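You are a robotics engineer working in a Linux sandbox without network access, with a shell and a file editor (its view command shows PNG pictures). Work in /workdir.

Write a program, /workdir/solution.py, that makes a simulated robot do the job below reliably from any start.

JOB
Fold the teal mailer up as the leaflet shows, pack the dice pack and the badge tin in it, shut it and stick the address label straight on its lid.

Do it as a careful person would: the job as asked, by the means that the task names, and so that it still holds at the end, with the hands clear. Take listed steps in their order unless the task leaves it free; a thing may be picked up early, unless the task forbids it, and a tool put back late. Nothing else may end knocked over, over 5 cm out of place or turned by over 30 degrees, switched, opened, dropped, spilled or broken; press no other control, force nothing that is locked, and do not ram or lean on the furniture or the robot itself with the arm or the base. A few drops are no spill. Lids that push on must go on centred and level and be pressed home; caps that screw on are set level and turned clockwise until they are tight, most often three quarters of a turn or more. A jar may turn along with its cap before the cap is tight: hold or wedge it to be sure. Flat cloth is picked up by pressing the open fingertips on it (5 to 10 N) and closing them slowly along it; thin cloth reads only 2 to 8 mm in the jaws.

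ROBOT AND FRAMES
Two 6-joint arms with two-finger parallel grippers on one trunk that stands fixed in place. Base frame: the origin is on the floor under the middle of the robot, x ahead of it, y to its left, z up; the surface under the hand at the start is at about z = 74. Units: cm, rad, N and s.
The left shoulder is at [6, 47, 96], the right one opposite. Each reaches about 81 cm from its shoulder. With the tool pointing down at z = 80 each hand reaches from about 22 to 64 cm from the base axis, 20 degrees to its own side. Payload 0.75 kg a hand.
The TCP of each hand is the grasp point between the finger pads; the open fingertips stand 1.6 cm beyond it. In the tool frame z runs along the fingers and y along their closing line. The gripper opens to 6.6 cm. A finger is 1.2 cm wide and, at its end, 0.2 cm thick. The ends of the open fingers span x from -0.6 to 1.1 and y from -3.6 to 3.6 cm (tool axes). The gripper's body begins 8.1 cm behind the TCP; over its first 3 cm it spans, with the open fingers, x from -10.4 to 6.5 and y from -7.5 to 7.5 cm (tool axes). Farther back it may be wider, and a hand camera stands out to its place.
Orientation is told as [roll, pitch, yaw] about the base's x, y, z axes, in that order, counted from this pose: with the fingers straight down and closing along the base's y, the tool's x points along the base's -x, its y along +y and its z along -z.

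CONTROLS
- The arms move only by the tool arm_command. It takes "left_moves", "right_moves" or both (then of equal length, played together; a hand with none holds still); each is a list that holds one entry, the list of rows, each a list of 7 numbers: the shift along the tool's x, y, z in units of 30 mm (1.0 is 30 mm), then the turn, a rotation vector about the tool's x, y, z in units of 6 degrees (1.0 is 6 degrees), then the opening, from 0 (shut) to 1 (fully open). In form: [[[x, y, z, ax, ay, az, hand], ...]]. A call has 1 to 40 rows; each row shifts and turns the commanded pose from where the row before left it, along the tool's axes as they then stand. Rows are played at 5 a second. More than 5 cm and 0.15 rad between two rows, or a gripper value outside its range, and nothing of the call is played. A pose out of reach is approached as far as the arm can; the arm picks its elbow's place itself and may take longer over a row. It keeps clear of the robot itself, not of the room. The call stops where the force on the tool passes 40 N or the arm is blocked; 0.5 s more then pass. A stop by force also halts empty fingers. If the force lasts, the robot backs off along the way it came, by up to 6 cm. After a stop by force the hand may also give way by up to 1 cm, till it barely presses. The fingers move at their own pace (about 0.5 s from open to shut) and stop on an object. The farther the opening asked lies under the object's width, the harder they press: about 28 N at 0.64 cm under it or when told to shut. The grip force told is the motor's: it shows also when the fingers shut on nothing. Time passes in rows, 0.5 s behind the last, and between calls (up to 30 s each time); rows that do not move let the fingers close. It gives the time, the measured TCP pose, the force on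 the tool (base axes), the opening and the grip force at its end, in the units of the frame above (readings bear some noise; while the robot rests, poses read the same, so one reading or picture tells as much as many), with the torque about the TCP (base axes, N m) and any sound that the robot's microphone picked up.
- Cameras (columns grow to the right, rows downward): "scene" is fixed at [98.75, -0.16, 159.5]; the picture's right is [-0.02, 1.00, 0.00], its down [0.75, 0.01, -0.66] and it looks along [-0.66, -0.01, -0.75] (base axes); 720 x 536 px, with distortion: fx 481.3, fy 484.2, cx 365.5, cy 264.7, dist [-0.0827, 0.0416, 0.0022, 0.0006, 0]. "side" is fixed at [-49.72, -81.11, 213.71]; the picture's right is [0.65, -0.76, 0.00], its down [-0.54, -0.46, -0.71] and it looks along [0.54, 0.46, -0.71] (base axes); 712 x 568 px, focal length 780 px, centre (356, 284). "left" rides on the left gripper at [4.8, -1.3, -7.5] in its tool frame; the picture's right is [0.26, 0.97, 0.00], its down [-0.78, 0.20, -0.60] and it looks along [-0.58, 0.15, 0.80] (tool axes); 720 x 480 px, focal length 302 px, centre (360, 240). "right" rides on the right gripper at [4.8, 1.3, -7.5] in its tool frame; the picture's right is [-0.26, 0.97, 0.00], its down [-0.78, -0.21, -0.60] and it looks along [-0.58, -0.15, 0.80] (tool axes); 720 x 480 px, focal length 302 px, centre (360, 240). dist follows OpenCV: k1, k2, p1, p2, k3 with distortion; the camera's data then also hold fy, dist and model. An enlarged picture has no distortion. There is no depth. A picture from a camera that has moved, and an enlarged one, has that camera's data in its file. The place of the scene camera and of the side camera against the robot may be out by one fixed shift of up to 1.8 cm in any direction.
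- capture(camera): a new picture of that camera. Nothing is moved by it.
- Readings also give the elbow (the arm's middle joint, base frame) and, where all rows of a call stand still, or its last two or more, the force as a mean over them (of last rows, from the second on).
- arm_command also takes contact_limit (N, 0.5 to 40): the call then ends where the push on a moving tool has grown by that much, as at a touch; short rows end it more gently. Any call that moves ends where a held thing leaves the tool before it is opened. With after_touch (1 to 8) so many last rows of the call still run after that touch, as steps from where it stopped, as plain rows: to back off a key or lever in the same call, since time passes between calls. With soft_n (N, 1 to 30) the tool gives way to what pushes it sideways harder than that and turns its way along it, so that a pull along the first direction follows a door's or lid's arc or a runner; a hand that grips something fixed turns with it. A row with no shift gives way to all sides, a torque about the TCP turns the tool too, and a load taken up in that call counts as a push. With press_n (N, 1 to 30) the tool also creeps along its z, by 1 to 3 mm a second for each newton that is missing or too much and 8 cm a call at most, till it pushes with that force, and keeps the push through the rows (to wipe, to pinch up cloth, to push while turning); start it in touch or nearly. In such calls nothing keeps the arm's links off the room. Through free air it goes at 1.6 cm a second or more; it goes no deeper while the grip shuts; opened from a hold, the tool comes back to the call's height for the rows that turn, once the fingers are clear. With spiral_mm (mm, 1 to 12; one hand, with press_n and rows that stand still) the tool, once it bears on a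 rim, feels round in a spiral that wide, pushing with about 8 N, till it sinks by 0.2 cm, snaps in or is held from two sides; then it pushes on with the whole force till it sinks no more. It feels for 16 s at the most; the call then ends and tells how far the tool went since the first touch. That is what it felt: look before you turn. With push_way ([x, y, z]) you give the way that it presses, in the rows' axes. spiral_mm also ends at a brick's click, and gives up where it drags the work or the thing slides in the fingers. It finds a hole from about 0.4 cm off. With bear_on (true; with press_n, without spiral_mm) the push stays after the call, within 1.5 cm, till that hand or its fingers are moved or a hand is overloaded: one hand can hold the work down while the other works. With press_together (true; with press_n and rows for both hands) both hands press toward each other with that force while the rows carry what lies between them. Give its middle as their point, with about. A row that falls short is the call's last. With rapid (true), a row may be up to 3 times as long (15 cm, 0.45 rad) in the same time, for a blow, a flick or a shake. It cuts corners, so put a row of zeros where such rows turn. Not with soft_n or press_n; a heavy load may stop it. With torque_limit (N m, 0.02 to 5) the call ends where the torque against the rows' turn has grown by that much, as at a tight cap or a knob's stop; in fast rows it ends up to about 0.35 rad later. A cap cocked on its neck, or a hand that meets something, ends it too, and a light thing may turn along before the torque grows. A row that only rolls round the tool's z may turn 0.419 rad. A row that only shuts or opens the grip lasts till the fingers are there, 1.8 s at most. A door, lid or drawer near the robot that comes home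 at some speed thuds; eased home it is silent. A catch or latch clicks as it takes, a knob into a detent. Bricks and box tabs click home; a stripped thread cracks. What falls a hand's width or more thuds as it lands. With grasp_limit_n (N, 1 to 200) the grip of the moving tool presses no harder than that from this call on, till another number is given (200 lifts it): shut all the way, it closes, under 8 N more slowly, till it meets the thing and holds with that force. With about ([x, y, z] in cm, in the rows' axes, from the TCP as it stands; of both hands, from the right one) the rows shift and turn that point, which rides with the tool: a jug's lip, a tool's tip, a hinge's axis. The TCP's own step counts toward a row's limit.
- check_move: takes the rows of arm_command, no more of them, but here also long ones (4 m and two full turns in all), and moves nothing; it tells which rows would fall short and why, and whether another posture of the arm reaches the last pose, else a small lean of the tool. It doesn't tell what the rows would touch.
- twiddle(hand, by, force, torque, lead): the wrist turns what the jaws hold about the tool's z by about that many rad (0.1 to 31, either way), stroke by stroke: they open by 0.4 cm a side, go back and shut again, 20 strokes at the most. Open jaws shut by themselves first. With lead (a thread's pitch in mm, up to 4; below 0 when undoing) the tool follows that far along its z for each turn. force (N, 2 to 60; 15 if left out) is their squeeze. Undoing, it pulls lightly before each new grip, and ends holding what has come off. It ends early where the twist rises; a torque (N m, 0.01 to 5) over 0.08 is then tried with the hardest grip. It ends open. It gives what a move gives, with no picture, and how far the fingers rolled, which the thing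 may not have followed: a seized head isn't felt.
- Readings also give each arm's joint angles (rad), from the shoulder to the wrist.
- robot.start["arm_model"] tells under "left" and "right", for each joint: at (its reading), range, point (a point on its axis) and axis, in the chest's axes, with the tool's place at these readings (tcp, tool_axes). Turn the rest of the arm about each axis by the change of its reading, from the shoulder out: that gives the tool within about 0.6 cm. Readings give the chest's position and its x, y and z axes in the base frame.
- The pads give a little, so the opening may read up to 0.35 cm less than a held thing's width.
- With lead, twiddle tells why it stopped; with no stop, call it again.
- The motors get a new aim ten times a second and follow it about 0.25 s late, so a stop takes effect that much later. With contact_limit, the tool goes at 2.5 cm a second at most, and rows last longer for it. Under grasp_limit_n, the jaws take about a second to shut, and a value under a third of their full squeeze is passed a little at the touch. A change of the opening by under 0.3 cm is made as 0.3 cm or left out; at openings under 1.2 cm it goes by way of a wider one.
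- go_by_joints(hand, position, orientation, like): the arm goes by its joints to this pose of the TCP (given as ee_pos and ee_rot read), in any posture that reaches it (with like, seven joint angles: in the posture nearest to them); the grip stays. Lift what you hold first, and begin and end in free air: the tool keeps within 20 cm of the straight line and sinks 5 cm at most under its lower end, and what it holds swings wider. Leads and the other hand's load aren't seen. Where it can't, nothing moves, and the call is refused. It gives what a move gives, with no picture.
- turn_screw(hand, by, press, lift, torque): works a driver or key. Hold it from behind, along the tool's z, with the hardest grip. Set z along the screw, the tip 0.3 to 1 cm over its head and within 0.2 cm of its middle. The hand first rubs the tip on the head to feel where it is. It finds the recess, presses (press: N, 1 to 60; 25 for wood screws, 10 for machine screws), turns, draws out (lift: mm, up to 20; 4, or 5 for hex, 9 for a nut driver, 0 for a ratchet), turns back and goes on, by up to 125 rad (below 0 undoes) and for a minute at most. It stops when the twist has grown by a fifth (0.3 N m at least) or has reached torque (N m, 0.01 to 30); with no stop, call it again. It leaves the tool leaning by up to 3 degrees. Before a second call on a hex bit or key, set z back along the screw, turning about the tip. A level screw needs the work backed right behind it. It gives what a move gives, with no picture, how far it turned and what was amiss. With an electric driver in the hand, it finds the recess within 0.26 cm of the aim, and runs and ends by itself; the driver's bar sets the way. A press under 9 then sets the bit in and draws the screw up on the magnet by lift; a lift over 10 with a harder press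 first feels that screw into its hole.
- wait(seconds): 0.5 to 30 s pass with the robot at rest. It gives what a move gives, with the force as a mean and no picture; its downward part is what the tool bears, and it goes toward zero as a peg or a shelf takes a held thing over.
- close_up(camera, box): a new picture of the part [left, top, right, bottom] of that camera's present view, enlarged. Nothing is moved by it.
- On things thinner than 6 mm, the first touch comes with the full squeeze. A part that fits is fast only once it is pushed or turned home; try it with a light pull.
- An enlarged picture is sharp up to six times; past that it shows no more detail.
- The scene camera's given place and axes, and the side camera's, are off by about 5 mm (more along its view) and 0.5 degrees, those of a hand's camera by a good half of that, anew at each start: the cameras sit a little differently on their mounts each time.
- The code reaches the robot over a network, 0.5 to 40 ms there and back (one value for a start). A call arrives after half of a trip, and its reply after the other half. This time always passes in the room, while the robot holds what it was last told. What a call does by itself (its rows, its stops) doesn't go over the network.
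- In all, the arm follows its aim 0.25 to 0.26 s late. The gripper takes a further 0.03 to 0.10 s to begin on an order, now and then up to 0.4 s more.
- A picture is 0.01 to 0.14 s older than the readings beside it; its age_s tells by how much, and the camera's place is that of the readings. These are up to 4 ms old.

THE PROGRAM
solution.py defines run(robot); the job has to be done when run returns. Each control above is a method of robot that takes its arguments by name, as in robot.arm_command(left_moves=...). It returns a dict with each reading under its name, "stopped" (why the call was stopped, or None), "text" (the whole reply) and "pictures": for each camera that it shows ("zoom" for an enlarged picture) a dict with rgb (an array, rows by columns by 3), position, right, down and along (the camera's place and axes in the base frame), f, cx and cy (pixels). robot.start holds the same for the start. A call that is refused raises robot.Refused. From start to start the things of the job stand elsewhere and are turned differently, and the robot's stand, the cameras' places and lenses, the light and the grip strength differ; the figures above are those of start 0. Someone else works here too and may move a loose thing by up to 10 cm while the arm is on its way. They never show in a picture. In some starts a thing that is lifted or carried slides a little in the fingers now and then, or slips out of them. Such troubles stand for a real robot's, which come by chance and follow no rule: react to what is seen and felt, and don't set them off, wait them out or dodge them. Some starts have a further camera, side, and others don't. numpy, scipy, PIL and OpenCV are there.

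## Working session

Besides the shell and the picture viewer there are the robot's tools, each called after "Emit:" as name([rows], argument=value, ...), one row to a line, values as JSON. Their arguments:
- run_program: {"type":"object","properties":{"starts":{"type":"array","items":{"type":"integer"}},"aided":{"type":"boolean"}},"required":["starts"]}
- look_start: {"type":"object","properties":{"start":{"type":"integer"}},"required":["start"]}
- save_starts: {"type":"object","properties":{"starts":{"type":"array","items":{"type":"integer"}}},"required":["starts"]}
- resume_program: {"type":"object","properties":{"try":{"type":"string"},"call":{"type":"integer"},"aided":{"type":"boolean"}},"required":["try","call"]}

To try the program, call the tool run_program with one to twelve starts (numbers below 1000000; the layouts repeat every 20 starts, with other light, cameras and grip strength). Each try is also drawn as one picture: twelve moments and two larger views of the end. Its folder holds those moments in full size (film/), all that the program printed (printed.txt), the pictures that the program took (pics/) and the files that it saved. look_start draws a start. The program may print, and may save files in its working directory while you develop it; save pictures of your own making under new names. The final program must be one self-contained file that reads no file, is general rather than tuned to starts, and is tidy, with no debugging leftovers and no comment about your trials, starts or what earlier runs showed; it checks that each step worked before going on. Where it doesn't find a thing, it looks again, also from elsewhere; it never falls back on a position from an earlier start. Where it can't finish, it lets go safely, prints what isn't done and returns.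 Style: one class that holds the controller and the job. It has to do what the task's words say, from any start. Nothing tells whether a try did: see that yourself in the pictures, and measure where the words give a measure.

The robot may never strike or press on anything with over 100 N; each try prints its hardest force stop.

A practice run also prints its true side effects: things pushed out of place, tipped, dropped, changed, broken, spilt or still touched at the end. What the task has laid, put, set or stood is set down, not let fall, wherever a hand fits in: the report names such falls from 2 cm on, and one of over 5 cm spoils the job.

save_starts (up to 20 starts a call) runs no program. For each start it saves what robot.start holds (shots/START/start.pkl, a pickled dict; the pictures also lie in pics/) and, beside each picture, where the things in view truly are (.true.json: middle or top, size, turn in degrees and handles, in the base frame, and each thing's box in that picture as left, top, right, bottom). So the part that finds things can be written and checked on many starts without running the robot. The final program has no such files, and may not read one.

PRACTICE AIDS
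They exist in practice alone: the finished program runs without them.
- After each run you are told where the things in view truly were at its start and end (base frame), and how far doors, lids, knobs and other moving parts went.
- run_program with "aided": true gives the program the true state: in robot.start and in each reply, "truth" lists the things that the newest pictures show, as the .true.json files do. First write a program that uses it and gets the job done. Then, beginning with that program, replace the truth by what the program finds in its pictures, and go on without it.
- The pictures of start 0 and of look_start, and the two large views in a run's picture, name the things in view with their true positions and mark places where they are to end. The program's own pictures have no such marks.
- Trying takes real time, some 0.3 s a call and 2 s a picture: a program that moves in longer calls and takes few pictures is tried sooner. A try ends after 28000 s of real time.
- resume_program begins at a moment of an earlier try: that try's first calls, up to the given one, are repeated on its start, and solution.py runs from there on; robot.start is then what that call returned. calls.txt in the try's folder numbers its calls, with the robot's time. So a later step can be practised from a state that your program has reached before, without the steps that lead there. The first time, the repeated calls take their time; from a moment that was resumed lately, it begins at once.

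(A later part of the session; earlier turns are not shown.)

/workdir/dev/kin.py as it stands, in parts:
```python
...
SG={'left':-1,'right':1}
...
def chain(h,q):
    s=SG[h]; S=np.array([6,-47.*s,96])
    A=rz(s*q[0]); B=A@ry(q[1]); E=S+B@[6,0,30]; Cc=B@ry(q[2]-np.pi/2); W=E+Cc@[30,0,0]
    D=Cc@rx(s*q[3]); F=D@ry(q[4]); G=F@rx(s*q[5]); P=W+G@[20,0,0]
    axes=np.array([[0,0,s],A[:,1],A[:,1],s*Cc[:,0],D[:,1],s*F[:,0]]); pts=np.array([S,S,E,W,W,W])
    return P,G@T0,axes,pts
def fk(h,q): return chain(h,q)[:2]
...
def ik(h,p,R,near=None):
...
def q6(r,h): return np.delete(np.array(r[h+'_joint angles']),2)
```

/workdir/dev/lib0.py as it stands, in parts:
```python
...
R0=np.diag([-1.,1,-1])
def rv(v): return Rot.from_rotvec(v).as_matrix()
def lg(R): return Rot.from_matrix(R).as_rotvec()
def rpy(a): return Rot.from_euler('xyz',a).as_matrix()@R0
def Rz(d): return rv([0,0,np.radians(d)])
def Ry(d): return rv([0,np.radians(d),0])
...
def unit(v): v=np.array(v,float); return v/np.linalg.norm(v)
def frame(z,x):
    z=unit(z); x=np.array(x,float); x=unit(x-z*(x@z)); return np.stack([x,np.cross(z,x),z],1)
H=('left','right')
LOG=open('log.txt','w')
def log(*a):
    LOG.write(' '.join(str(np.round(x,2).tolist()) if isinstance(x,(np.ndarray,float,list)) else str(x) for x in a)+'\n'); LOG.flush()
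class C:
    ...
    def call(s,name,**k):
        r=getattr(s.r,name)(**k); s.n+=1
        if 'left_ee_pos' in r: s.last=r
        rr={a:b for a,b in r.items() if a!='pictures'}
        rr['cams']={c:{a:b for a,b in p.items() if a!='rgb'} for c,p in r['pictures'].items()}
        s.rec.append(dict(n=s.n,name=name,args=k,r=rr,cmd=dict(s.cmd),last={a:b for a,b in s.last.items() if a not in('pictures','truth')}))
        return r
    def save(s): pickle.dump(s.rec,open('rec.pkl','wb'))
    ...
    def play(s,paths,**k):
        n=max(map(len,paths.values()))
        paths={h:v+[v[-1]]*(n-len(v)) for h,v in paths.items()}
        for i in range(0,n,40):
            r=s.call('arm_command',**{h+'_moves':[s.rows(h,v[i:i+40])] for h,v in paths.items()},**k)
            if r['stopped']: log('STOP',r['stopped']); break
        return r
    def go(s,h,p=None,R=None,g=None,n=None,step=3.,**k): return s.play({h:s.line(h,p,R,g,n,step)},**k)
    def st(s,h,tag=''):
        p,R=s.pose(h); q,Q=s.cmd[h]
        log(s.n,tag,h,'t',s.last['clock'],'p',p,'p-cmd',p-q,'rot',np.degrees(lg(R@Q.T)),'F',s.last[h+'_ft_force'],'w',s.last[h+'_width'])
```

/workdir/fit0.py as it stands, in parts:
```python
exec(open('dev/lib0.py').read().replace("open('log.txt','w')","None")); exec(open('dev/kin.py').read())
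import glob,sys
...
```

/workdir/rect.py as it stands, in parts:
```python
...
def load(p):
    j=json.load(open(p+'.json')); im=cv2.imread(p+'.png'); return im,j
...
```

```bash
cd /workdir; cat > fit1.py <<'E'
exec(open('dev/lib0.py').read().replace("open('log.txt','w')","None")); exec(open('dev/kin.py').read())
from scipy.optimize import least_squares
np.set_printoptions(precision=2,suppress=True,linewidth=200)
D=pickle.load(open('cal.pkl','rb'))
def grav(h,q):
    P,R,a,p=chain(h,q); pts=[((p[1]+p[2])/2,.8,2),((p[2]+p[3])/2,.9,3),(P-R[:,2]*11-R[:,0]*2.5,.9,6)]
    return np.array([sum(m*9.8*np.cross((c-p[i])/100,[0,0,-1])@a[i] for c,m,n in pts if i<n) for i in range(6)])
def model(x,d,o):
    h=d['h']; q=ik(h,d['p'],d['R'],d['q']); dq=np.radians(x[:6]).copy()
    if 'g' in o: dq+=np.radians(x[18:24])*grav(h,q)
    if 'b' in o: dq+=np.radians(x[24:30])*np.tanh((d['qc']-q)/.003)
    p,R=fk(h,q+dq); S=np.array([6,-47.*SG[h],96])
    if 't' in o: p=p+R@x[6:9]; R=R@rv(np.radians(x[9:12]))
    if 's' in o: p=p+x[12:15]
    if 'r' in o: B=rv(np.radians(x[15:18])); p=S+B@(p-S); R=B@R
    return p,R
for run in sorted({d['run'] for d in D}):
  for h in H:
    E=[d for d in D if d['run']==run and d['h']==h and d['r']<.6]
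    for o in ['ts','tsr','tsg','tsb','tsrgb']:
        def res(x):
            r=[]
            for d in E: p,R=model(x,d,o); r+=[*(p-d['pt'])*10,*np.degrees(lg(R@d['Rt'].T))*3]
            return np.r_[r,x*.05]
        s=least_squares(res,np.zeros(30),loss='soft_l1'); r=s.fun[:-30].reshape(-1,6)/[1,1,1,3,3,3]; x=s.x
        print(run[-2:],h[0],len(E),o.ljust(6),'rms',r.std(0),'dq',x[:6],'t',x[6:12],'s',x[12:18],*(['g',x[18:24]] if 'g' in o else []),*(['b',x[24:]] if 'b' in o else []))
E
python3 fit1.py
```

```text
14 l 22 ts     rms [0.72 0.67 0.99 0.26 0.22 0.16] dq [ 1.75  0.21 -0.25 -4.43  1.37  0.51] t [-0.21  0.18  0.01  0.06 -0.28 -0.51] s [ 0.69 -0.19 -0.32  0.    0.    0.  ]
14 l 22 tsr    rms [0.72 0.7  0.98 0.25 0.21 0.16] dq [ 0.87 -0.02 -0.23 -4.31  1.35  0.49] t [-0.21  0.18  0.03  0.07 -0.29 -0.49] s [ 0.7  -0.18 -0.29  0.27  0.03 -0.88]
14 l 22 tsg    rms [0.71 0.67 0.98 0.25 0.22 0.15] dq [ 1.73 -0.17  0.03 -4.41  1.54  0.49] t [-0.18  0.19 -0.08  0.05 -0.2  -0.5 ] s [ 0.71 -0.24 -0.53 -0.   -0.    0.  ] g [ 0.    0.03 -0.07 -0.41 -0.27 -0.17]
14 l 22 tsb    rms [0.74 0.67 0.98 0.25 0.21 0.16] dq [ 1.75  0.22 -0.26 -4.47  1.38  0.51] t [-0.21  0.18 -0.02  0.05 -0.28 -0.51] s [ 0.69 -0.2  -0.35  0.   -0.    0.  ] b [-0.    0.02  0.02  0.05  0.01  0.03]
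14 l 22 tsrgb  rms [0.74 0.69 0.97 0.25 0.2  0.15] dq [ 0.87 -0.73  0.06 -4.33  1.58  0.47] t [-0.19  0.19 -0.07  0.06 -0.23 -0.48] s [ 0.73 -0.24 -0.55  0.42  0.14 -0.87] g [-0.    0.04 -0.07 -0.41 -0.26 -0.21] b [-0.    0.01  0.01  0.04  0.03  0.04]
14 r 22 ts     rms [0.91 0.66 1.   0.17 0.23 0.14] dq [ 1.1   0.34 -0.26 -4.74  0.91 -1.14] t [-0.01  0.11 -0.06  0.11 -0.24 -1.14] s [ 0.01  0.39 -0.27  0.    0.    0.  ]
14 r 22 tsr    rms [0.89 0.6  0.76 0.17 0.21 0.13] dq [ 0.55  0.01 -0.24 -4.37  0.93 -1.18] t [-0.02  0.12 -0.14  0.03 -0.28 -1.19] s [ 0.09  0.37 -0.36 -0.48 -0.22  0.55]
14 r 22 tsg    rms [0.9  0.63 0.97 0.17 0.22 0.14] dq [ 1.12 -0.19  0.13 -4.75  1.03 -1.13] t [ 0.01  0.11 -0.13  0.1  -0.19 -1.13] s [ 0.06  0.43 -0.46 -0.   -0.   -0.  ] g [-0.    0.04 -0.09 -0.3  -0.04 -0.24]
14 r 22 tsb    rms [0.84 0.6  1.   0.18 0.23 0.15] dq [ 1.13  0.3  -0.16 -4.74  0.88 -1.12] t [-0.02  0.12 -0.09  0.1  -0.24 -1.12] s [ 0.05  0.4  -0.3  -0.    0.    0.  ] b [-0.04 -0.01 -0.04 -0.03  0.02 -0.01]
14 r 22 tsrgb  rms [0.82 0.55 0.73 0.17 0.21 0.13] dq [ 0.59 -0.86  0.1  -4.41  1.01 -1.14] t [ 0.01  0.13 -0.24  0.02 -0.23 -1.14] s [ 0.19  0.42 -0.56 -0.67 -0.07  0.6 ] g [ 0.    0.05 -0.05 -0.39 -0.15 -0.21] b [-0.04 -0.03 -0.04 -0.04 -0.   -0.  ]
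16 l 22 ts     rms [0.77 1.08 0.73 0.33 0.27 0.16] dq [ 0.97  0.2  -0.03 -3.16  1.3   0.27] t [-0.06  0.03 -0.45 -0.11 -0.5  -0.27] s [ 0.53 -0.29 -0.36  0.    0.    0.  ]
16 l 22 tsr    rms [0.82 1.11 0.73 0.32 0.25 0.16] dq [ 0.48 -0.27 -0.01 -3.06  1.29  0.25] t [-0.07  0.03 -0.44 -0.1  -0.52 -0.23] s [ 0.54 -0.29 -0.34  0.45  0.17 -0.48]
16 l 22 tsg    rms [0.79 1.08 0.74 0.32 0.27 0.15] dq [ 0.96  0.46 -0.14 -3.13  1.32  0.27] t [-0.03  0.03 -0.59 -0.13 -0.38 -0.26] s [ 0.52 -0.27 -0.43 -0.   -0.   -0.  ] g [-0.   -0.02  0.01 -0.71 -0.56  0.44]
16 l 22 tsb    rms [0.78 1.06 0.73 0.33 0.27 0.16] dq [ 1.    0.21 -0.04 -3.16  1.3   0.27] t [-0.06  0.03 -0.45 -0.11 -0.5  -0.28] s [ 0.54 -0.27 -0.36  0.    0.   -0.  ] b [-0.02 -0.   -0.   -0.01 -0.01 -0.01]
16 l 22 tsrgb  rms [0.82 1.04 0.74 0.32 0.24 0.15] dq [ 0.5  -0.24 -0.08 -1.45  1.3   0.26] t [-0.02  0.04 -0.57 -0.14 -0.37 -0.26] s [ 0.53 -0.25 -0.4   0.64  0.34 -0.49] g [-0.   -0.02 -0.01 -1.06 -0.55  0.87] b [-0.04 -0.   -0.01 -1.64 -0.02  0.03]
16 r 22 ts     rms [0.63 1.07 1.18 0.34 0.19 0.14] dq [ 0.77  0.5  -0.55 -3.47  0.38  2.17] t [-0.52 -0.03  0.23 -0.24 -0.47  2.17] s [-0.34  0.38 -0.36  0.    0.    0.  ]
16 r 22 tsr    rms [0.63 1.03 1.19 0.33 0.17 0.13] dq [ 0.39  0.32 -0.58 -3.27  0.34  2.16] t [-0.51 -0.04  0.23 -0.27 -0.47  2.16] s [-0.31  0.35 -0.32 -0.31 -0.1   0.39]
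16 r 22 tsg    rms [0.6  1.06 1.13 0.34 0.19 0.14] dq [ 0.76  0.02  0.07 -3.46  0.36  2.17] t [-0.52 -0.03  0.23 -0.25 -0.48  2.17] s [-0.33  0.43 -0.45  0.   -0.    0.  ] g [-0.    0.04 -0.13 -0.03  0.38  0.05]
16 r 22 tsb    rms [0.63 1.05 1.19 0.33 0.19 0.14] dq [ 0.74  0.41 -0.5  -3.45  0.44  2.16] t [-0.52 -0.03  0.23 -0.24 -0.47  2.16] s [-0.35  0.41 -0.42  0.    0.    0.  ] b [-0.    0.03  0.02 -0.   -0.05  0.02]
16 r 22 tsrgb  rms [0.59 1.01 1.13 0.35 0.17 0.13] dq [ 0.38 -0.55 -0.15 -3.22  0.33  2.14] t [-0.51 -0.05  0.22 -0.25 -0.45  2.14] s [-0.3   0.41 -0.44 -0.67  0.09  0.38] g [ 0.    0.04 -0.08 -0.24  0.33  0.42] b [ 0.01  0.02  0.02 -0.04 -0.01  0.  ]
```

```bash
cd /workdir
cat > t.py <<'E'
exec(open('dev/lib0.py').read().replace("open('log.txt','w')","None")); exec(open('dev/kin.py').read())
np.set_printoptions(precision=0,suppress=True,linewidth=200)
for run in ['004_start14','004_start16']:
  rec=pickle.load(open(f'runs/{run}/rec.pkl','rb'))
  for h in H:
    prev=None; A=[]
    for e in rec:
        if e['name']!='arm_command' or h+'_moves' not in e['args']: continue
        qc=ik(h,*e['cmd'][h]); q=q6(e['r'],h)
        if prev is not None: A.append(np.r_[np.sign(qc-prev)*(abs(qc-prev)>.05),(q-qc)*1000])
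        prev=qc
    A=np.array(A)[:-2]
    for s in (1,-1): print(run,h,s,np.array([np.mean(A[A[:,i]==s,6+i]) for i in range(6)]),np.array([np.std(A[A[:,i]==s,6+i]) for i in range(6)]))
E
python3 t.py
```

```text
004_start14 left 1 [ -5.   0. -10.  -7.   1.  -6.] [1. 5. 3. 3. 7. 4.]
004_start14 left -1 [-0. 21. -1. -2.  3.  2.] [ 2.  3. 10.  4.  2.  5.]
004_start14 right 1 [-1. -5. -6. -3.  1. -3.] [2. 4. 4. 3. 7. 4.]
004_start14 right -1 [ 0. 19.  5. -4.  2.  4.] [2. 5. 7. 4. 3. 4.]
004_start16 left 1 [ -3.   2.  -9. -12.   4.  -2.] [3. 5. 2. 4. 4. 5.]
004_start16 left -1 [ 1. 23. -4. -8.  8.  6.] [2. 4. 8. 4. 3. 4.]
004_start16 right 1 [  0. -10.   1.  -6.  -5.   1.] [3. 3. 3. 3. 4. 3.]
004_start16 right -1 [ 3. 17. 13. -5.  0.  7.] [2. 5. 7. 4. 3. 3.]
```

```bash
cd /workdir; cat > dev/e3.py <<'E'
def run(robot):
    c=C(robot); rng=np.random.default_rng(0)
    def jump(h,p,R):
        r=c.call('go_by_joints',hand=h,position=list(map(float,p)),orientation=list(map(float,Rot.from_matrix(R@R0).as_euler('xyz'))))
        c.cmd[h]=(np.array(p,float),R); c.st(h,'jump'); 
    for k,(p,R) in enumerate([([32,35,90],R0),([35,15,84],Rz(-60)@Ry(-30)@R0),([45,12,86],Rz(-40)@Ry(-50)@R0)]):
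        for h in H:
            M=np.diag([1,-SG[h],1]); jump(h,M@p,M@R@M)
        for i in range(14):
            P={}
            for h in H:
                q=ik(h,*c.cmd[h]); s=rng.choice([-1,1],6) if i%2==0 else -c.s[h]
                c.s=getattr(c,'s',{}); c.s[h]=s
                P[h]=[(*fk(h,q+s*.05*j/3),1.) for j in (1,2,3)]
            c.play(P)
    jump('right',[30,-40,100],R0)
    cam=robot.start['pictures']['scene']
    for g,ang in((1,0),(0,0),(0,-90),(1,-90)):
        v=unit(cam['position']-np.array([35,10,100])); z=unit(np.array([0,0,-1])+v*v[2])
        R=frame(z,-v)@Rz(ang) ; log(R)
        try: jump('left',[35,10,95],R)
        except robot.Refused as e: log(e); continue
        c.go('left',g=g,n=5)
        d=c.cmd['left'][0]-R[:,2]*7-cam['position']; u=cam['f']*(d@cam['right'])/(d@cam['along'])+cam['cx']; w=cam['f']*(d@cam['down'])/(d@cam['along'])+cam['cy']
        c.call('close_up',camera='scene',box=[int(u-100),int(w-75),int(u+100),int(w+75)]); c.call('capture',camera='left')
    c.save()
E
cat dev/lib0.py dev/kin.py dev/e3.py > solution.py
```

```text
(no output)
```

Emit:
run_program(starts=[0])

```text
start 0: the program ran to its end; ended at 76 s after 65 calls; force stops 0; side effects: none; picture: runs/005_start0/film.png
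truly, at the start (base frame, cm): teal mailer middle [31.5, -7.6, 74.1], turned -61.0 degrees; dice pack middle [35.1, 44.7, 74.9], turned 44.0 degrees; teal mailer inside top [31.9, -7.4, 74.3], turned -61.0 degrees; badge tin middle [57.7, 34.7, 74.8], turned 121.0 degrees; address label middle [46.2, -41.4, 81.5], turned -125.0 degrees; teal mailer left back ear middle [33.2, 6.3, 74.1], turned to 0.0 degrees (shut 90.0, open 0.0); teal mailer left lid wing middle [41.0, 9.5, 74.1], turned to 0.0 degrees (shut 90.0, open 0.0); teal mailer left inner wall middle [22.4, 8.8, 74.1], turned to 0.0 degrees (shut 90.0, open 0.0); teal mailer left wall top middle [24.0, 6.0, 74.1], turned to 0.0 degrees (shut 90.0, open 0.0); teal mailer back wall middle [38.8, -3.6, 74.1], turned to -0.0 degrees (shut 90.0, open 0.0); teal mailer right outer wall middle [37.5, -18.4, 74.1], turned to -0.0 degrees (shut 90.0, open 0.0); teal mailer left outer wall middle [25.6, 3.1, 74.1], turned to -0.0 degrees (shut 90.0, open 0.0); teal mailer front wall middle [24.2, -11.7, 74.1], turned to 0.0 degrees (shut 90.0, open 0.0); teal mailer right back ear middle [44.2, -13.6, 74.1], turned to 0.0 degrees (shut 90.0, open 0.0); teal mailer right front ear middle [29.8, -21.6, 74.1], turned to -0.0 degrees (shut 90.0, open 0.0); teal mailer right wall top middle [39.1, -21.3, 74.1], turned to 0.0 degrees (shut 90.0, open 0.0)
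truly, at the end (base frame, cm): teal mailer middle [31.5, -7.6, 74.1], turned -61.0 degrees; dice pack middle [35.1, 44.7, 74.9], turned 44.0 degrees; teal mailer inside top [31.9, -7.4, 74.3], turned -61.0 degrees; badge tin middle [57.7, 34.7, 74.8], turned 121.0 degrees; address label middle [46.2, -41.4, 81.5], turned -125.0 degrees; teal mailer left back ear middle [33.2, 6.3, 74.1], turned to 0.0 degrees (shut 90.0, open 0.0); teal mailer left lid wing middle [41.0, 9.5, 74.1], turned to 0.0 degrees (shut 90.0, open 0.0); teal mailer left outer wall middle [25.6, 3.1, 74.1], turned to -0.0 degrees (shut 90.0, open 0.0); teal mailer left wall top middle [24.0, 6.0, 74.1], turned to 0.0 degrees (shut 90.0, open 0.0); teal mailer left inner wall middle [22.4, 8.8, 74.1], turned to 0.0 degrees (shut 90.0, open 0.0); teal mailer back wall middle [38.8, -3.6, 74.1], turned to -0.0 degrees (shut 90.0, open 0.0); teal mailer lid middle [46.0, 0.4, 74.1], turned to -0.0 degrees (shut 90.0, open 0.0); teal mailer tuck flap middle [52.8, 4.2, 74.1], turned to -0.0 degrees (shut 90.0, open 0.0); teal mailer left front ear middle [18.8, -1.7, 74.1], turned to -0.0 degrees (shut 90.0, open 0.0); label feeder middle [50.1, -44.2, 77.7], turned -125.0 degrees; teal mailer front wall middle [24.2, -11.7, 74.1], turned to 0.0 degrees (shut 90.0, open 0.0)
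truly, parts that move: teal mailer left back ear turns from 90 (shut) to 0 (open) degrees: 0 at the start, 0 to 0 on the way, 0 at the end; teal mailer left lid wing turns from 90 (shut) to 0 (open) degrees: 0 at the start, 0 to 0 on the way, 0 at the end; teal mailer left inner wall turns from 90 (shut) to 0 (open) degrees: 0 at the start, 0 to 0 on the way, 0 at the end; teal mailer left wall top turns from 90 (shut) to 0 (open) degrees: 0 at the start, 0 to 0 on the way, 0 at the end; teal mailer back wall turns from 90 (shut) to 0 (open) degrees: -0 at the start, -0 to -0 on the way, -0 at the end; teal mailer right outer wall turns from 90 (shut) to 0 (open) degrees: -0 at the start, -0 to -0 on the way, -0 at the end; teal mailer left outer wall turns from 90 (shut) to 0 (open) degrees: -0 at the start, -0 to -0 on the way, -0 at the end; teal mailer front wall turns from 90 (shut) to 0 (open) degrees: 0 at the start, 0 to 0 on the way, 0 at the end
```

```bash
cd /workdir; d=$(ls -d runs/* | tail -1); cat $d/log.txt | cut -c1-200; cat > t.py <<E
exec(open('dev/lib0.py').read().replace("open('log.txt','w')","None")); exec(open('dev/kin.py').read())
np.set_printoptions(precision=1,suppress=True,linewidth=200)
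rec=pickle.load(open('$d/rec.pkl','rb'))
for h in H:
  for k in range(3):
    prev=ik(h,*rec[16*k+1]['cmd'][h]); A=[]
    for e in rec[16*k+2:16*k+16]:
        qc=ik(h,*e['cmd'][h]); q=ik(h,np.array(e['r'][h+'_ee_pos']),rpy(e['r'][h+'_ee_rot']))
        A.append(np.r_[np.sign(qc-prev),(q-qc)*1000]); prev=qc
    A=np.array(A); m=[np.array([np.mean(A[A[:,i]==s,6+i]) for i in range(6)]) for s in(1,-1)]
    print(h,k,'bias',(m[0]+m[1])/2,'dead',(m[1]-m[0])/2,'sd',np.array([np.std(A[A[:,i]==1,6+i]) for i in range(6)]))
import glob
f=sorted(glob.glob('$d/pics/*zoom.png'))
a=[cv2.resize(cv2.imread(x),(720,540)) for x in f]
a=[np.clip(255*(x/255.)**.6,0,255).astype(np.uint8) for x in a]
while len(a)<4: a.append(a[0]*0)
cv2.imwrite('v/a.png',np.vstack([np.hstack(a[:2]),np.hstack(a[2:])]))
E
python3 t.py
```

```text
1 jump left t 1.7 p [31.86, 34.93, 89.51] p-cmd [-0.14, -0.07, -0.49] rot [0.4, 0.97, 0.23] F [9.9, -4.7, 0.3] w 6.59
2 jump right t 3.6 p [31.8, -35.09, 89.46] p-cmd [-0.2, -0.09, -0.54] rot [-0.4, 1.09, 0.18] F [9.4, 5.0, -2.2] w 6.59
17 jump left t 21.4 p [34.46, 15.57, 83.36] p-cmd [-0.54, 0.57, -0.64] rot [0.95, 0.95, -0.01] F [-6.8, 6.2, 4.6] w 6.59
18 jump right t 23.0 p [34.58, -15.43, 83.49] p-cmd [-0.42, -0.43, -0.51] rot [-0.65, 0.78, 0.3] F [-4.8, -4.9, 3.8] w 6.59
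33 jump left t 40.7 p [44.42, 12.44, 85.08] p-cmd [-0.58, 0.44, -0.92] rot [1.02, 1.21, -0.28] F [-6.8, 7.5, 4.1] w 6.59
34 jump right t 41.9 p [44.53, -12.36, 85.23] p-cmd [-0.47, -0.36, -0.77] rot [-0.83, 1.22, 0.28] F [-7.1, -5.2, 4.0] w 6.59
49 jump right t 60.8 p [30.07, -39.83, 99.52] p-cmd [0.07, 0.17, -0.48] rot [-0.12, 0.69, 0.12] F [8.9, 3.1, 0.8] w 6.59
[[-0.73, 0.16, 0.67], [0.12, 0.99, -0.11], [-0.68, 0.0, -0.74]]
50 jump left t 62.8 p [34.82, 10.44, 93.17] p-cmd [-0.18, 0.44, -1.83] rot [1.83, 1.36, 0.27] F [2.5, -1.6, -7.0] w 6.59
[[-0.73, 0.16, 0.67], [0.12, 0.99, -0.11], [-0.68, 0.0, -0.74]]
54 jump left t 65.1 p [34.79, 10.33, 93.32] p-cmd [-0.21, 0.33, -1.68] rot [1.76, 0.96, 0.16] F [2.3, -2.5, -5.7] w 6.59
[[-0.16, -0.73, 0.67], [-0.99, 0.12, -0.11], [-0.0, -0.68, -0.74]]
58 jump left t 71.3 p [34.87, 10.21, 93.59] p-cmd [-0.13, 0.21, -1.41] rot [1.34, 0.76, 0.2] F [1.7, -2.6, -5.8] w 0.0
[[-0.16, -0.73, 0.67], [-0.99, 0.12, -0.11], [-0.0, -0.68, -0.74]]
62 jump left t 73.6 p [34.87, 10.2, 93.63] p-cmd [-0.13, 0.2, -1.37] rot [1.34, 0.76, 0.2] F [1.3, -2.0, -4.6] w 0.0
left 0 bias [-0.  11.6  4.7 -0.6  1.5 -0.6] dead [1.4 8.1 8.2 2.2 5.7 5.6] sd [2.7 2.7 1.9 1.9 2.4 2.4]
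left 1 bias [ 0.3 14.7  5.6 -4.9  2.8  5.6] dead [ 1.5 12.   8.7  1.   4.5  6.2] sd [ 2.1  2.   4.3 11.2  3.7 14.1]
left 2 bias [ 0.1 17.5  6.8  5.6 -2.1 -6.3] dead [  0.6  12.7   8.6   2.8   5.5 -13.6] sd [ 0.8  2.6  3.2 22.9  4.  21.5]
right 0 bias [ 1.9  9.7  7.1 -0.6  2.   1.2] dead [2.6 9.8 6.1 3.7 3.2 1.8] sd [3.  1.2 6.9 2.8 2.3 5.1]
right 1 bias [-1.5 14.4  7.3  2.   0.7 -2.1] dead [ 0.3 12.2  7.6  5.5  3.7 -3.7] sd [ 3.7  2.1  2.2 10.   3.1 11.4]
right 2 bias [ 1.  17.8  5.5 10.1 -3.9 -9.9] dead [ 1.  13.3  5.7  4.4  4.7  4.4] sd [ 2.4  3.5  3.6 20.7  3.1 17.2]
```

View /workdir/v/a.png

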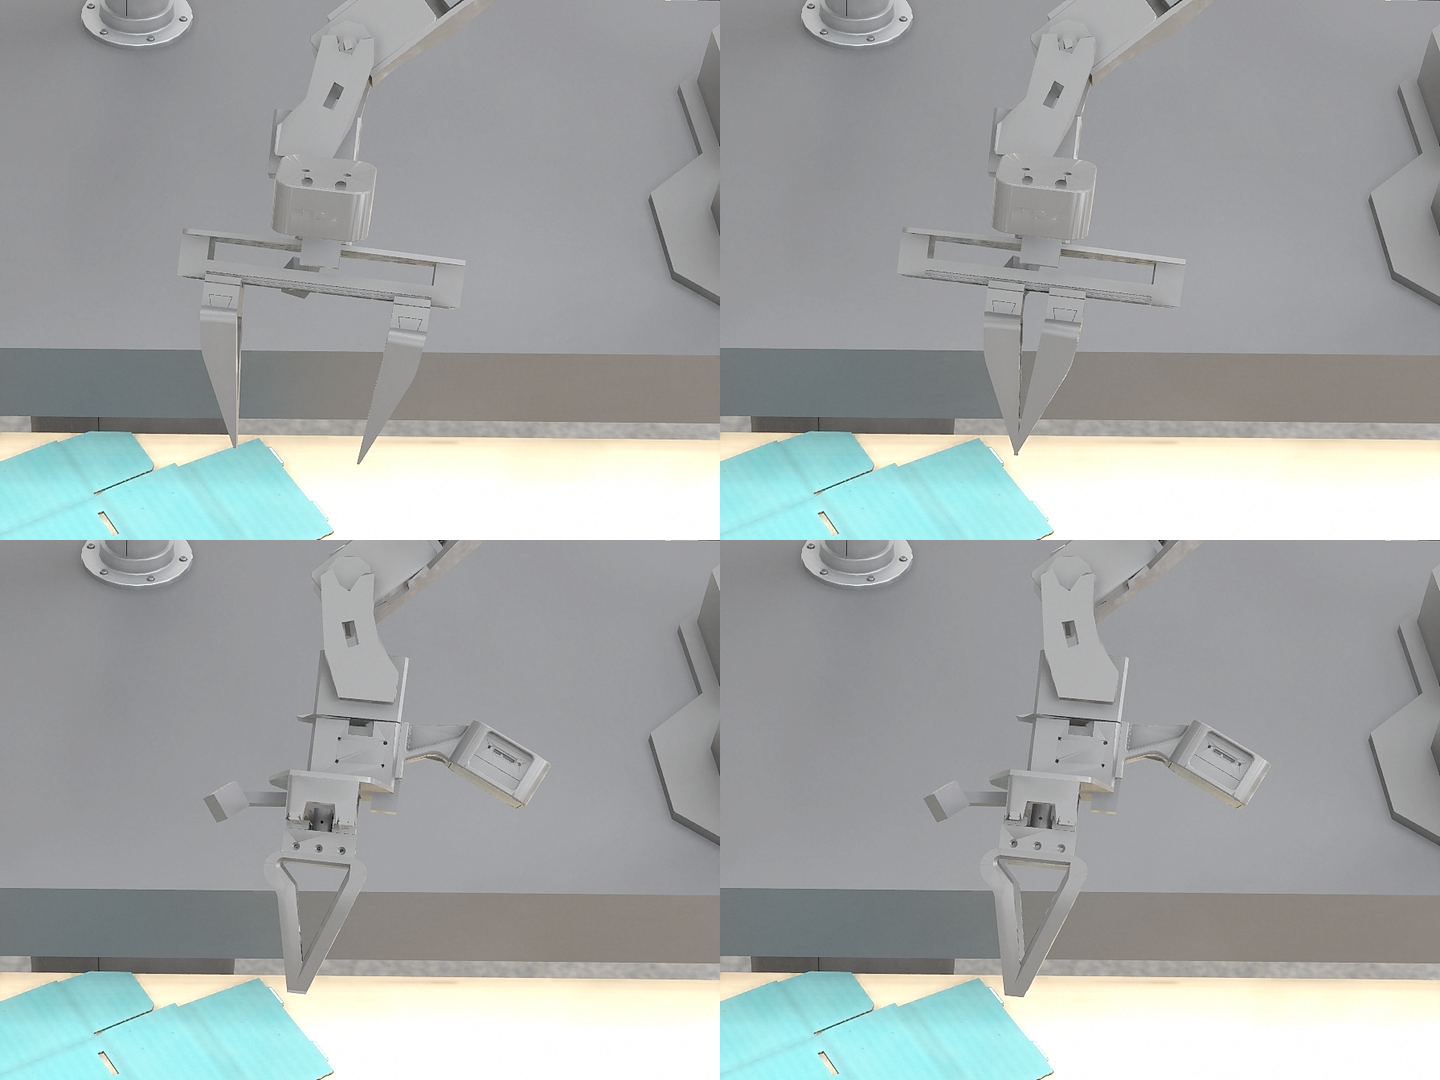

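```bash
cd /workdir
cat > t.py <<'E'
import pickle,numpy as np,cv2
rows=[]
for h in ('left','right'):
  a=[]
  for i in (14,16,3):
    im=pickle.load(open(f'shots/{i}/start.pkl','rb'))['pictures'][h]['rgb'][...,::-1]
    im=np.clip(255*(im/255.)**.6,0,255).astype(np.uint8)
    c=cv2.resize(im[125:245,200:520],None,fx=4,fy=4,interpolation=cv2.INTER_CUBIC)
    s=1 if h=='right' else -1
    ex=np.array([-.256*s,.9667,0]);ey=np.array([-.775,-.205*s,-.597]);ez=np.array([-.577,-.153*s,.802])
    for x in(-.6,.6):
      for y in(3.3,3.5,-3.3,-3.5):
        d=np.array([x,y,1.6])-[4.81,1.28*s,-7.53]; u=302.1*(d@ex)/(d@ez)+360; v=302.1*(d@ey)/(d@ez)+240
        cv2.circle(c,(int((u-200)*4),int((v-125)*4)),3,(0,0,255),-1)
    a.append(np.hstack([c[:400,100:420],c[:400,900:1220]]))
  rows.append(np.vstack(a))
cv2.imwrite('v/a.png',cv2.resize(np.hstack(rows),None,fx=.8,fy=.8))
E
python3 t.py
```

```text
(no output)
```

View /workdir/v/a.png

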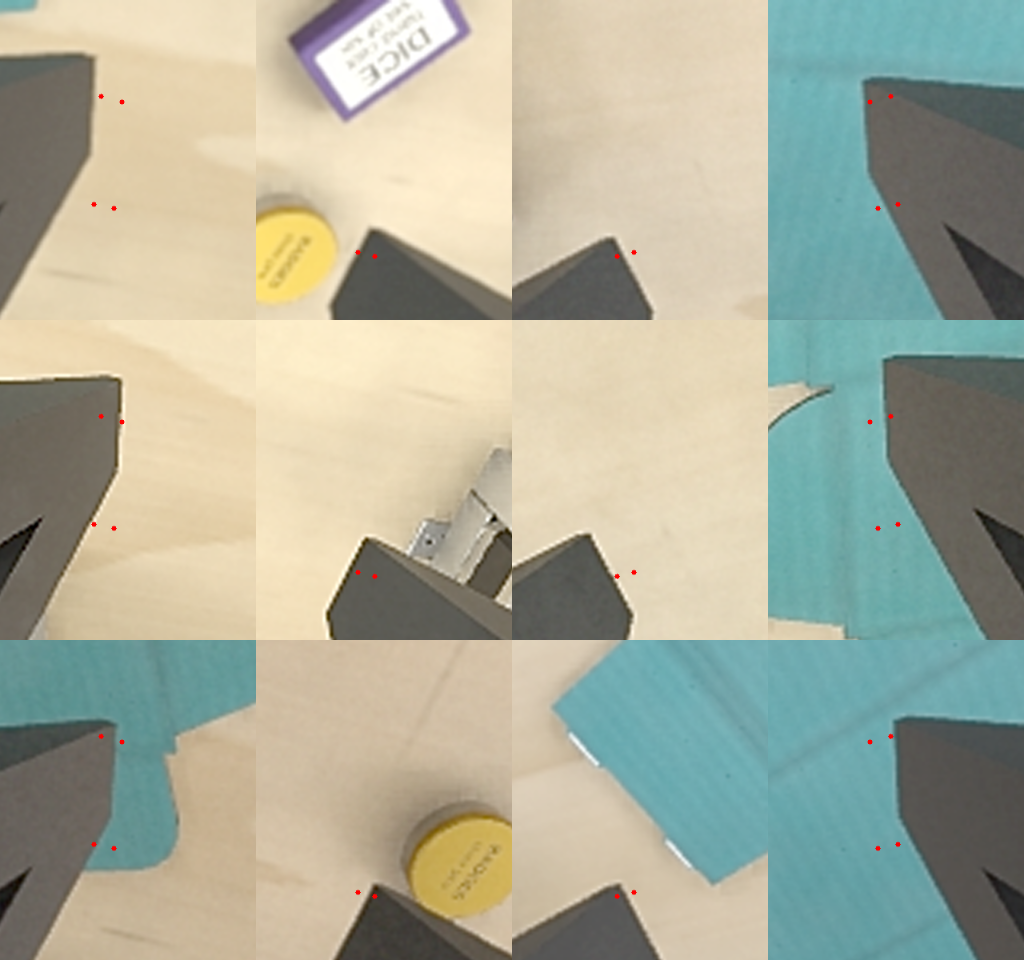

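```bash
cd /workdir; cat > fit2.py <<'E'
exec(open('dev/lib0.py').read().replace("open('log.txt','w')","None"))
from scipy.ndimage import map_coordinates
from scipy.optimize import least_squares
np.set_printoptions(precision=3,suppress=True,linewidth=200)
def nominal(h):
    s=1 if h=='right' else -1
    M=np.array([[-.256*s,.9667,0],[-.775,-.205*s,-.597],[-.577,-.153*s,.802]]).T
    return np.array([4.81,1.28*s,-7.53]),Rot.from_matrix(M).as_matrix()
def edges(g):
    xa,xb,y,z,sa,ya,sb,yb,th=g; P=[];D=[]
    for s in(1,-1):
        m=np.array([1,s,1]); A=np.array([xa,y,z]);B=np.array([xb,y,z]);B2=B+[0,th,0]
        for a,b,ts in((A,B,np.linspace(.2,.8,8)),(A+3*np.array([-sa,ya,-1]),A,np.linspace(0,.9,10)),(B2,B2+2.5*np.array([sb,yb,-1]),np.linspace(.12,1,10))):
            for t in ts: P.append((a+(b-a)*t)*m); D.append(unit(b-a)*m*s)
    return np.array(P),np.array(D)
def pr(X,c,R): d=(X-c)@R; return d[:,:2]/d[:,2:]*302.1+[359.5,239.5]
ims=[(h,i,np.log(10+pickle.load(open(f'shots/{i}/start.pkl','rb'))['pictures'][h]['rgb'].max(2).astype(float))) for i in range(20) for h in H]
g=np.array([-.3,.85,3.3,1.6,.3,.03,.3,.3,.2]); g0=g.copy(); M=np.zeros((40,6))
def cam(k,x): c,R=nominal(ims[k][0]); return c+x[:3],rv(x[3:])@R
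for rad in(20,14,8,4,3):
    P,D=edges(g); obs=[]
    for k,(h,i,I) in enumerate(ims):
        c,R=cam(k,M[k]); u=pr(P,c,R); t=pr(P+D*.01,c,R)-u; n=np.stack([-t[:,1],t[:,0]],1); n/=np.linalg.norm(n,axis=1)[:,None]
        s=np.arange(-rad,rad+.01,.5); S=u[:,None]+n[:,None]*s[None,:,None]; v=np.exp(map_coordinates(I,[S[...,1],S[...,0]],order=1))
        if k==0 and rad==20: print(np.round(v[:,-1]-v[:,0]))
        d=v[:,:-4]-v[:,4:]; sm=s[2:-2]; kk=d.argmax(1); w=np.clip(d,0,None)*(np.abs(sm[None]-sm[kk][:,None])<=2)
        obs.append((u+n*((w*sm).sum(1)/(w.sum(1)+1e-6))[:,None],n,d.max(1)>20))
    def res(x):
        P,_=edges(x[:9]); r=[]
        for k,(e,n,ok) in enumerate(obs):
            m=x[9+6*k:15+6*k]; r.append(((pr(P,*cam(k,m))-e)*n).sum(1)*ok); r.append(m/[.6,.6,.6,.015,.015,.015])
        return np.concatenate(r+[(x[:9]-g0)*[.1,.1,.1,3,.1,.1,.1,1,10]])
    s=least_squares(res,np.r_[g,M.ravel()],loss='cauchy',f_scale=max(.5,rad/5),max_nfev=12); g=s.x[:9]; M=s.x[9:].reshape(40,6); print(g,np.median(abs(s.fun)))
print(M.mean(0),M.std(0)); print(M[[28,29,32,33]])
E
timeout 500 python3 fit2.py
```

```text
[-178. -168. -173. -161. -181. -179. -180. -176. -150. -157. -156. -109. -134. -108. -153. -147. -167. -171. -178. -179. -180. -172. -172. -175. -178. -178. -182. -160.  -46.  -52.  -59.  -55.  -55.
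  -50.  -65.  -69.  -14.  -22.  -30. -119. -132. -128. -106.  -60.  -53.  -59.   -4.  -73.  -75.  -66.  -65.  -73.  -66.  -66.  -69.  -71.]
[-0.259  0.815  3.351  1.593  0.285  0.076  0.247  0.293  0.195] 0.8315117815406146
[-0.21   0.785  3.352  1.607  0.347  0.094  0.24   0.328  0.193] 0.33711470580201014
[-0.182  0.804  3.338  1.576  0.355  0.097  0.218  0.387  0.249] 0.15518638185215178
[-0.175  0.807  3.338  1.585  0.348  0.094  0.221  0.372  0.26 ] 0.10778213996059513
[-0.176  0.803  3.338  1.588  0.35   0.094  0.215  0.39   0.274] 0.08381832743241126
[-0.002  0.013  0.     0.    -0.     0.   ] [0.218 0.129 0.214 0.006 0.004 0.005]
[[-0.219  0.12   0.226 -0.001 -0.001 -0.009]
 [ 0.024  0.087 -0.038 -0.001 -0.001 -0.002]
 [-0.016 -0.007 -0.246 -0.003 -0.007 -0.001]
 [-0.436 -0.048  0.406 -0.005 -0.008  0.   ]]
```

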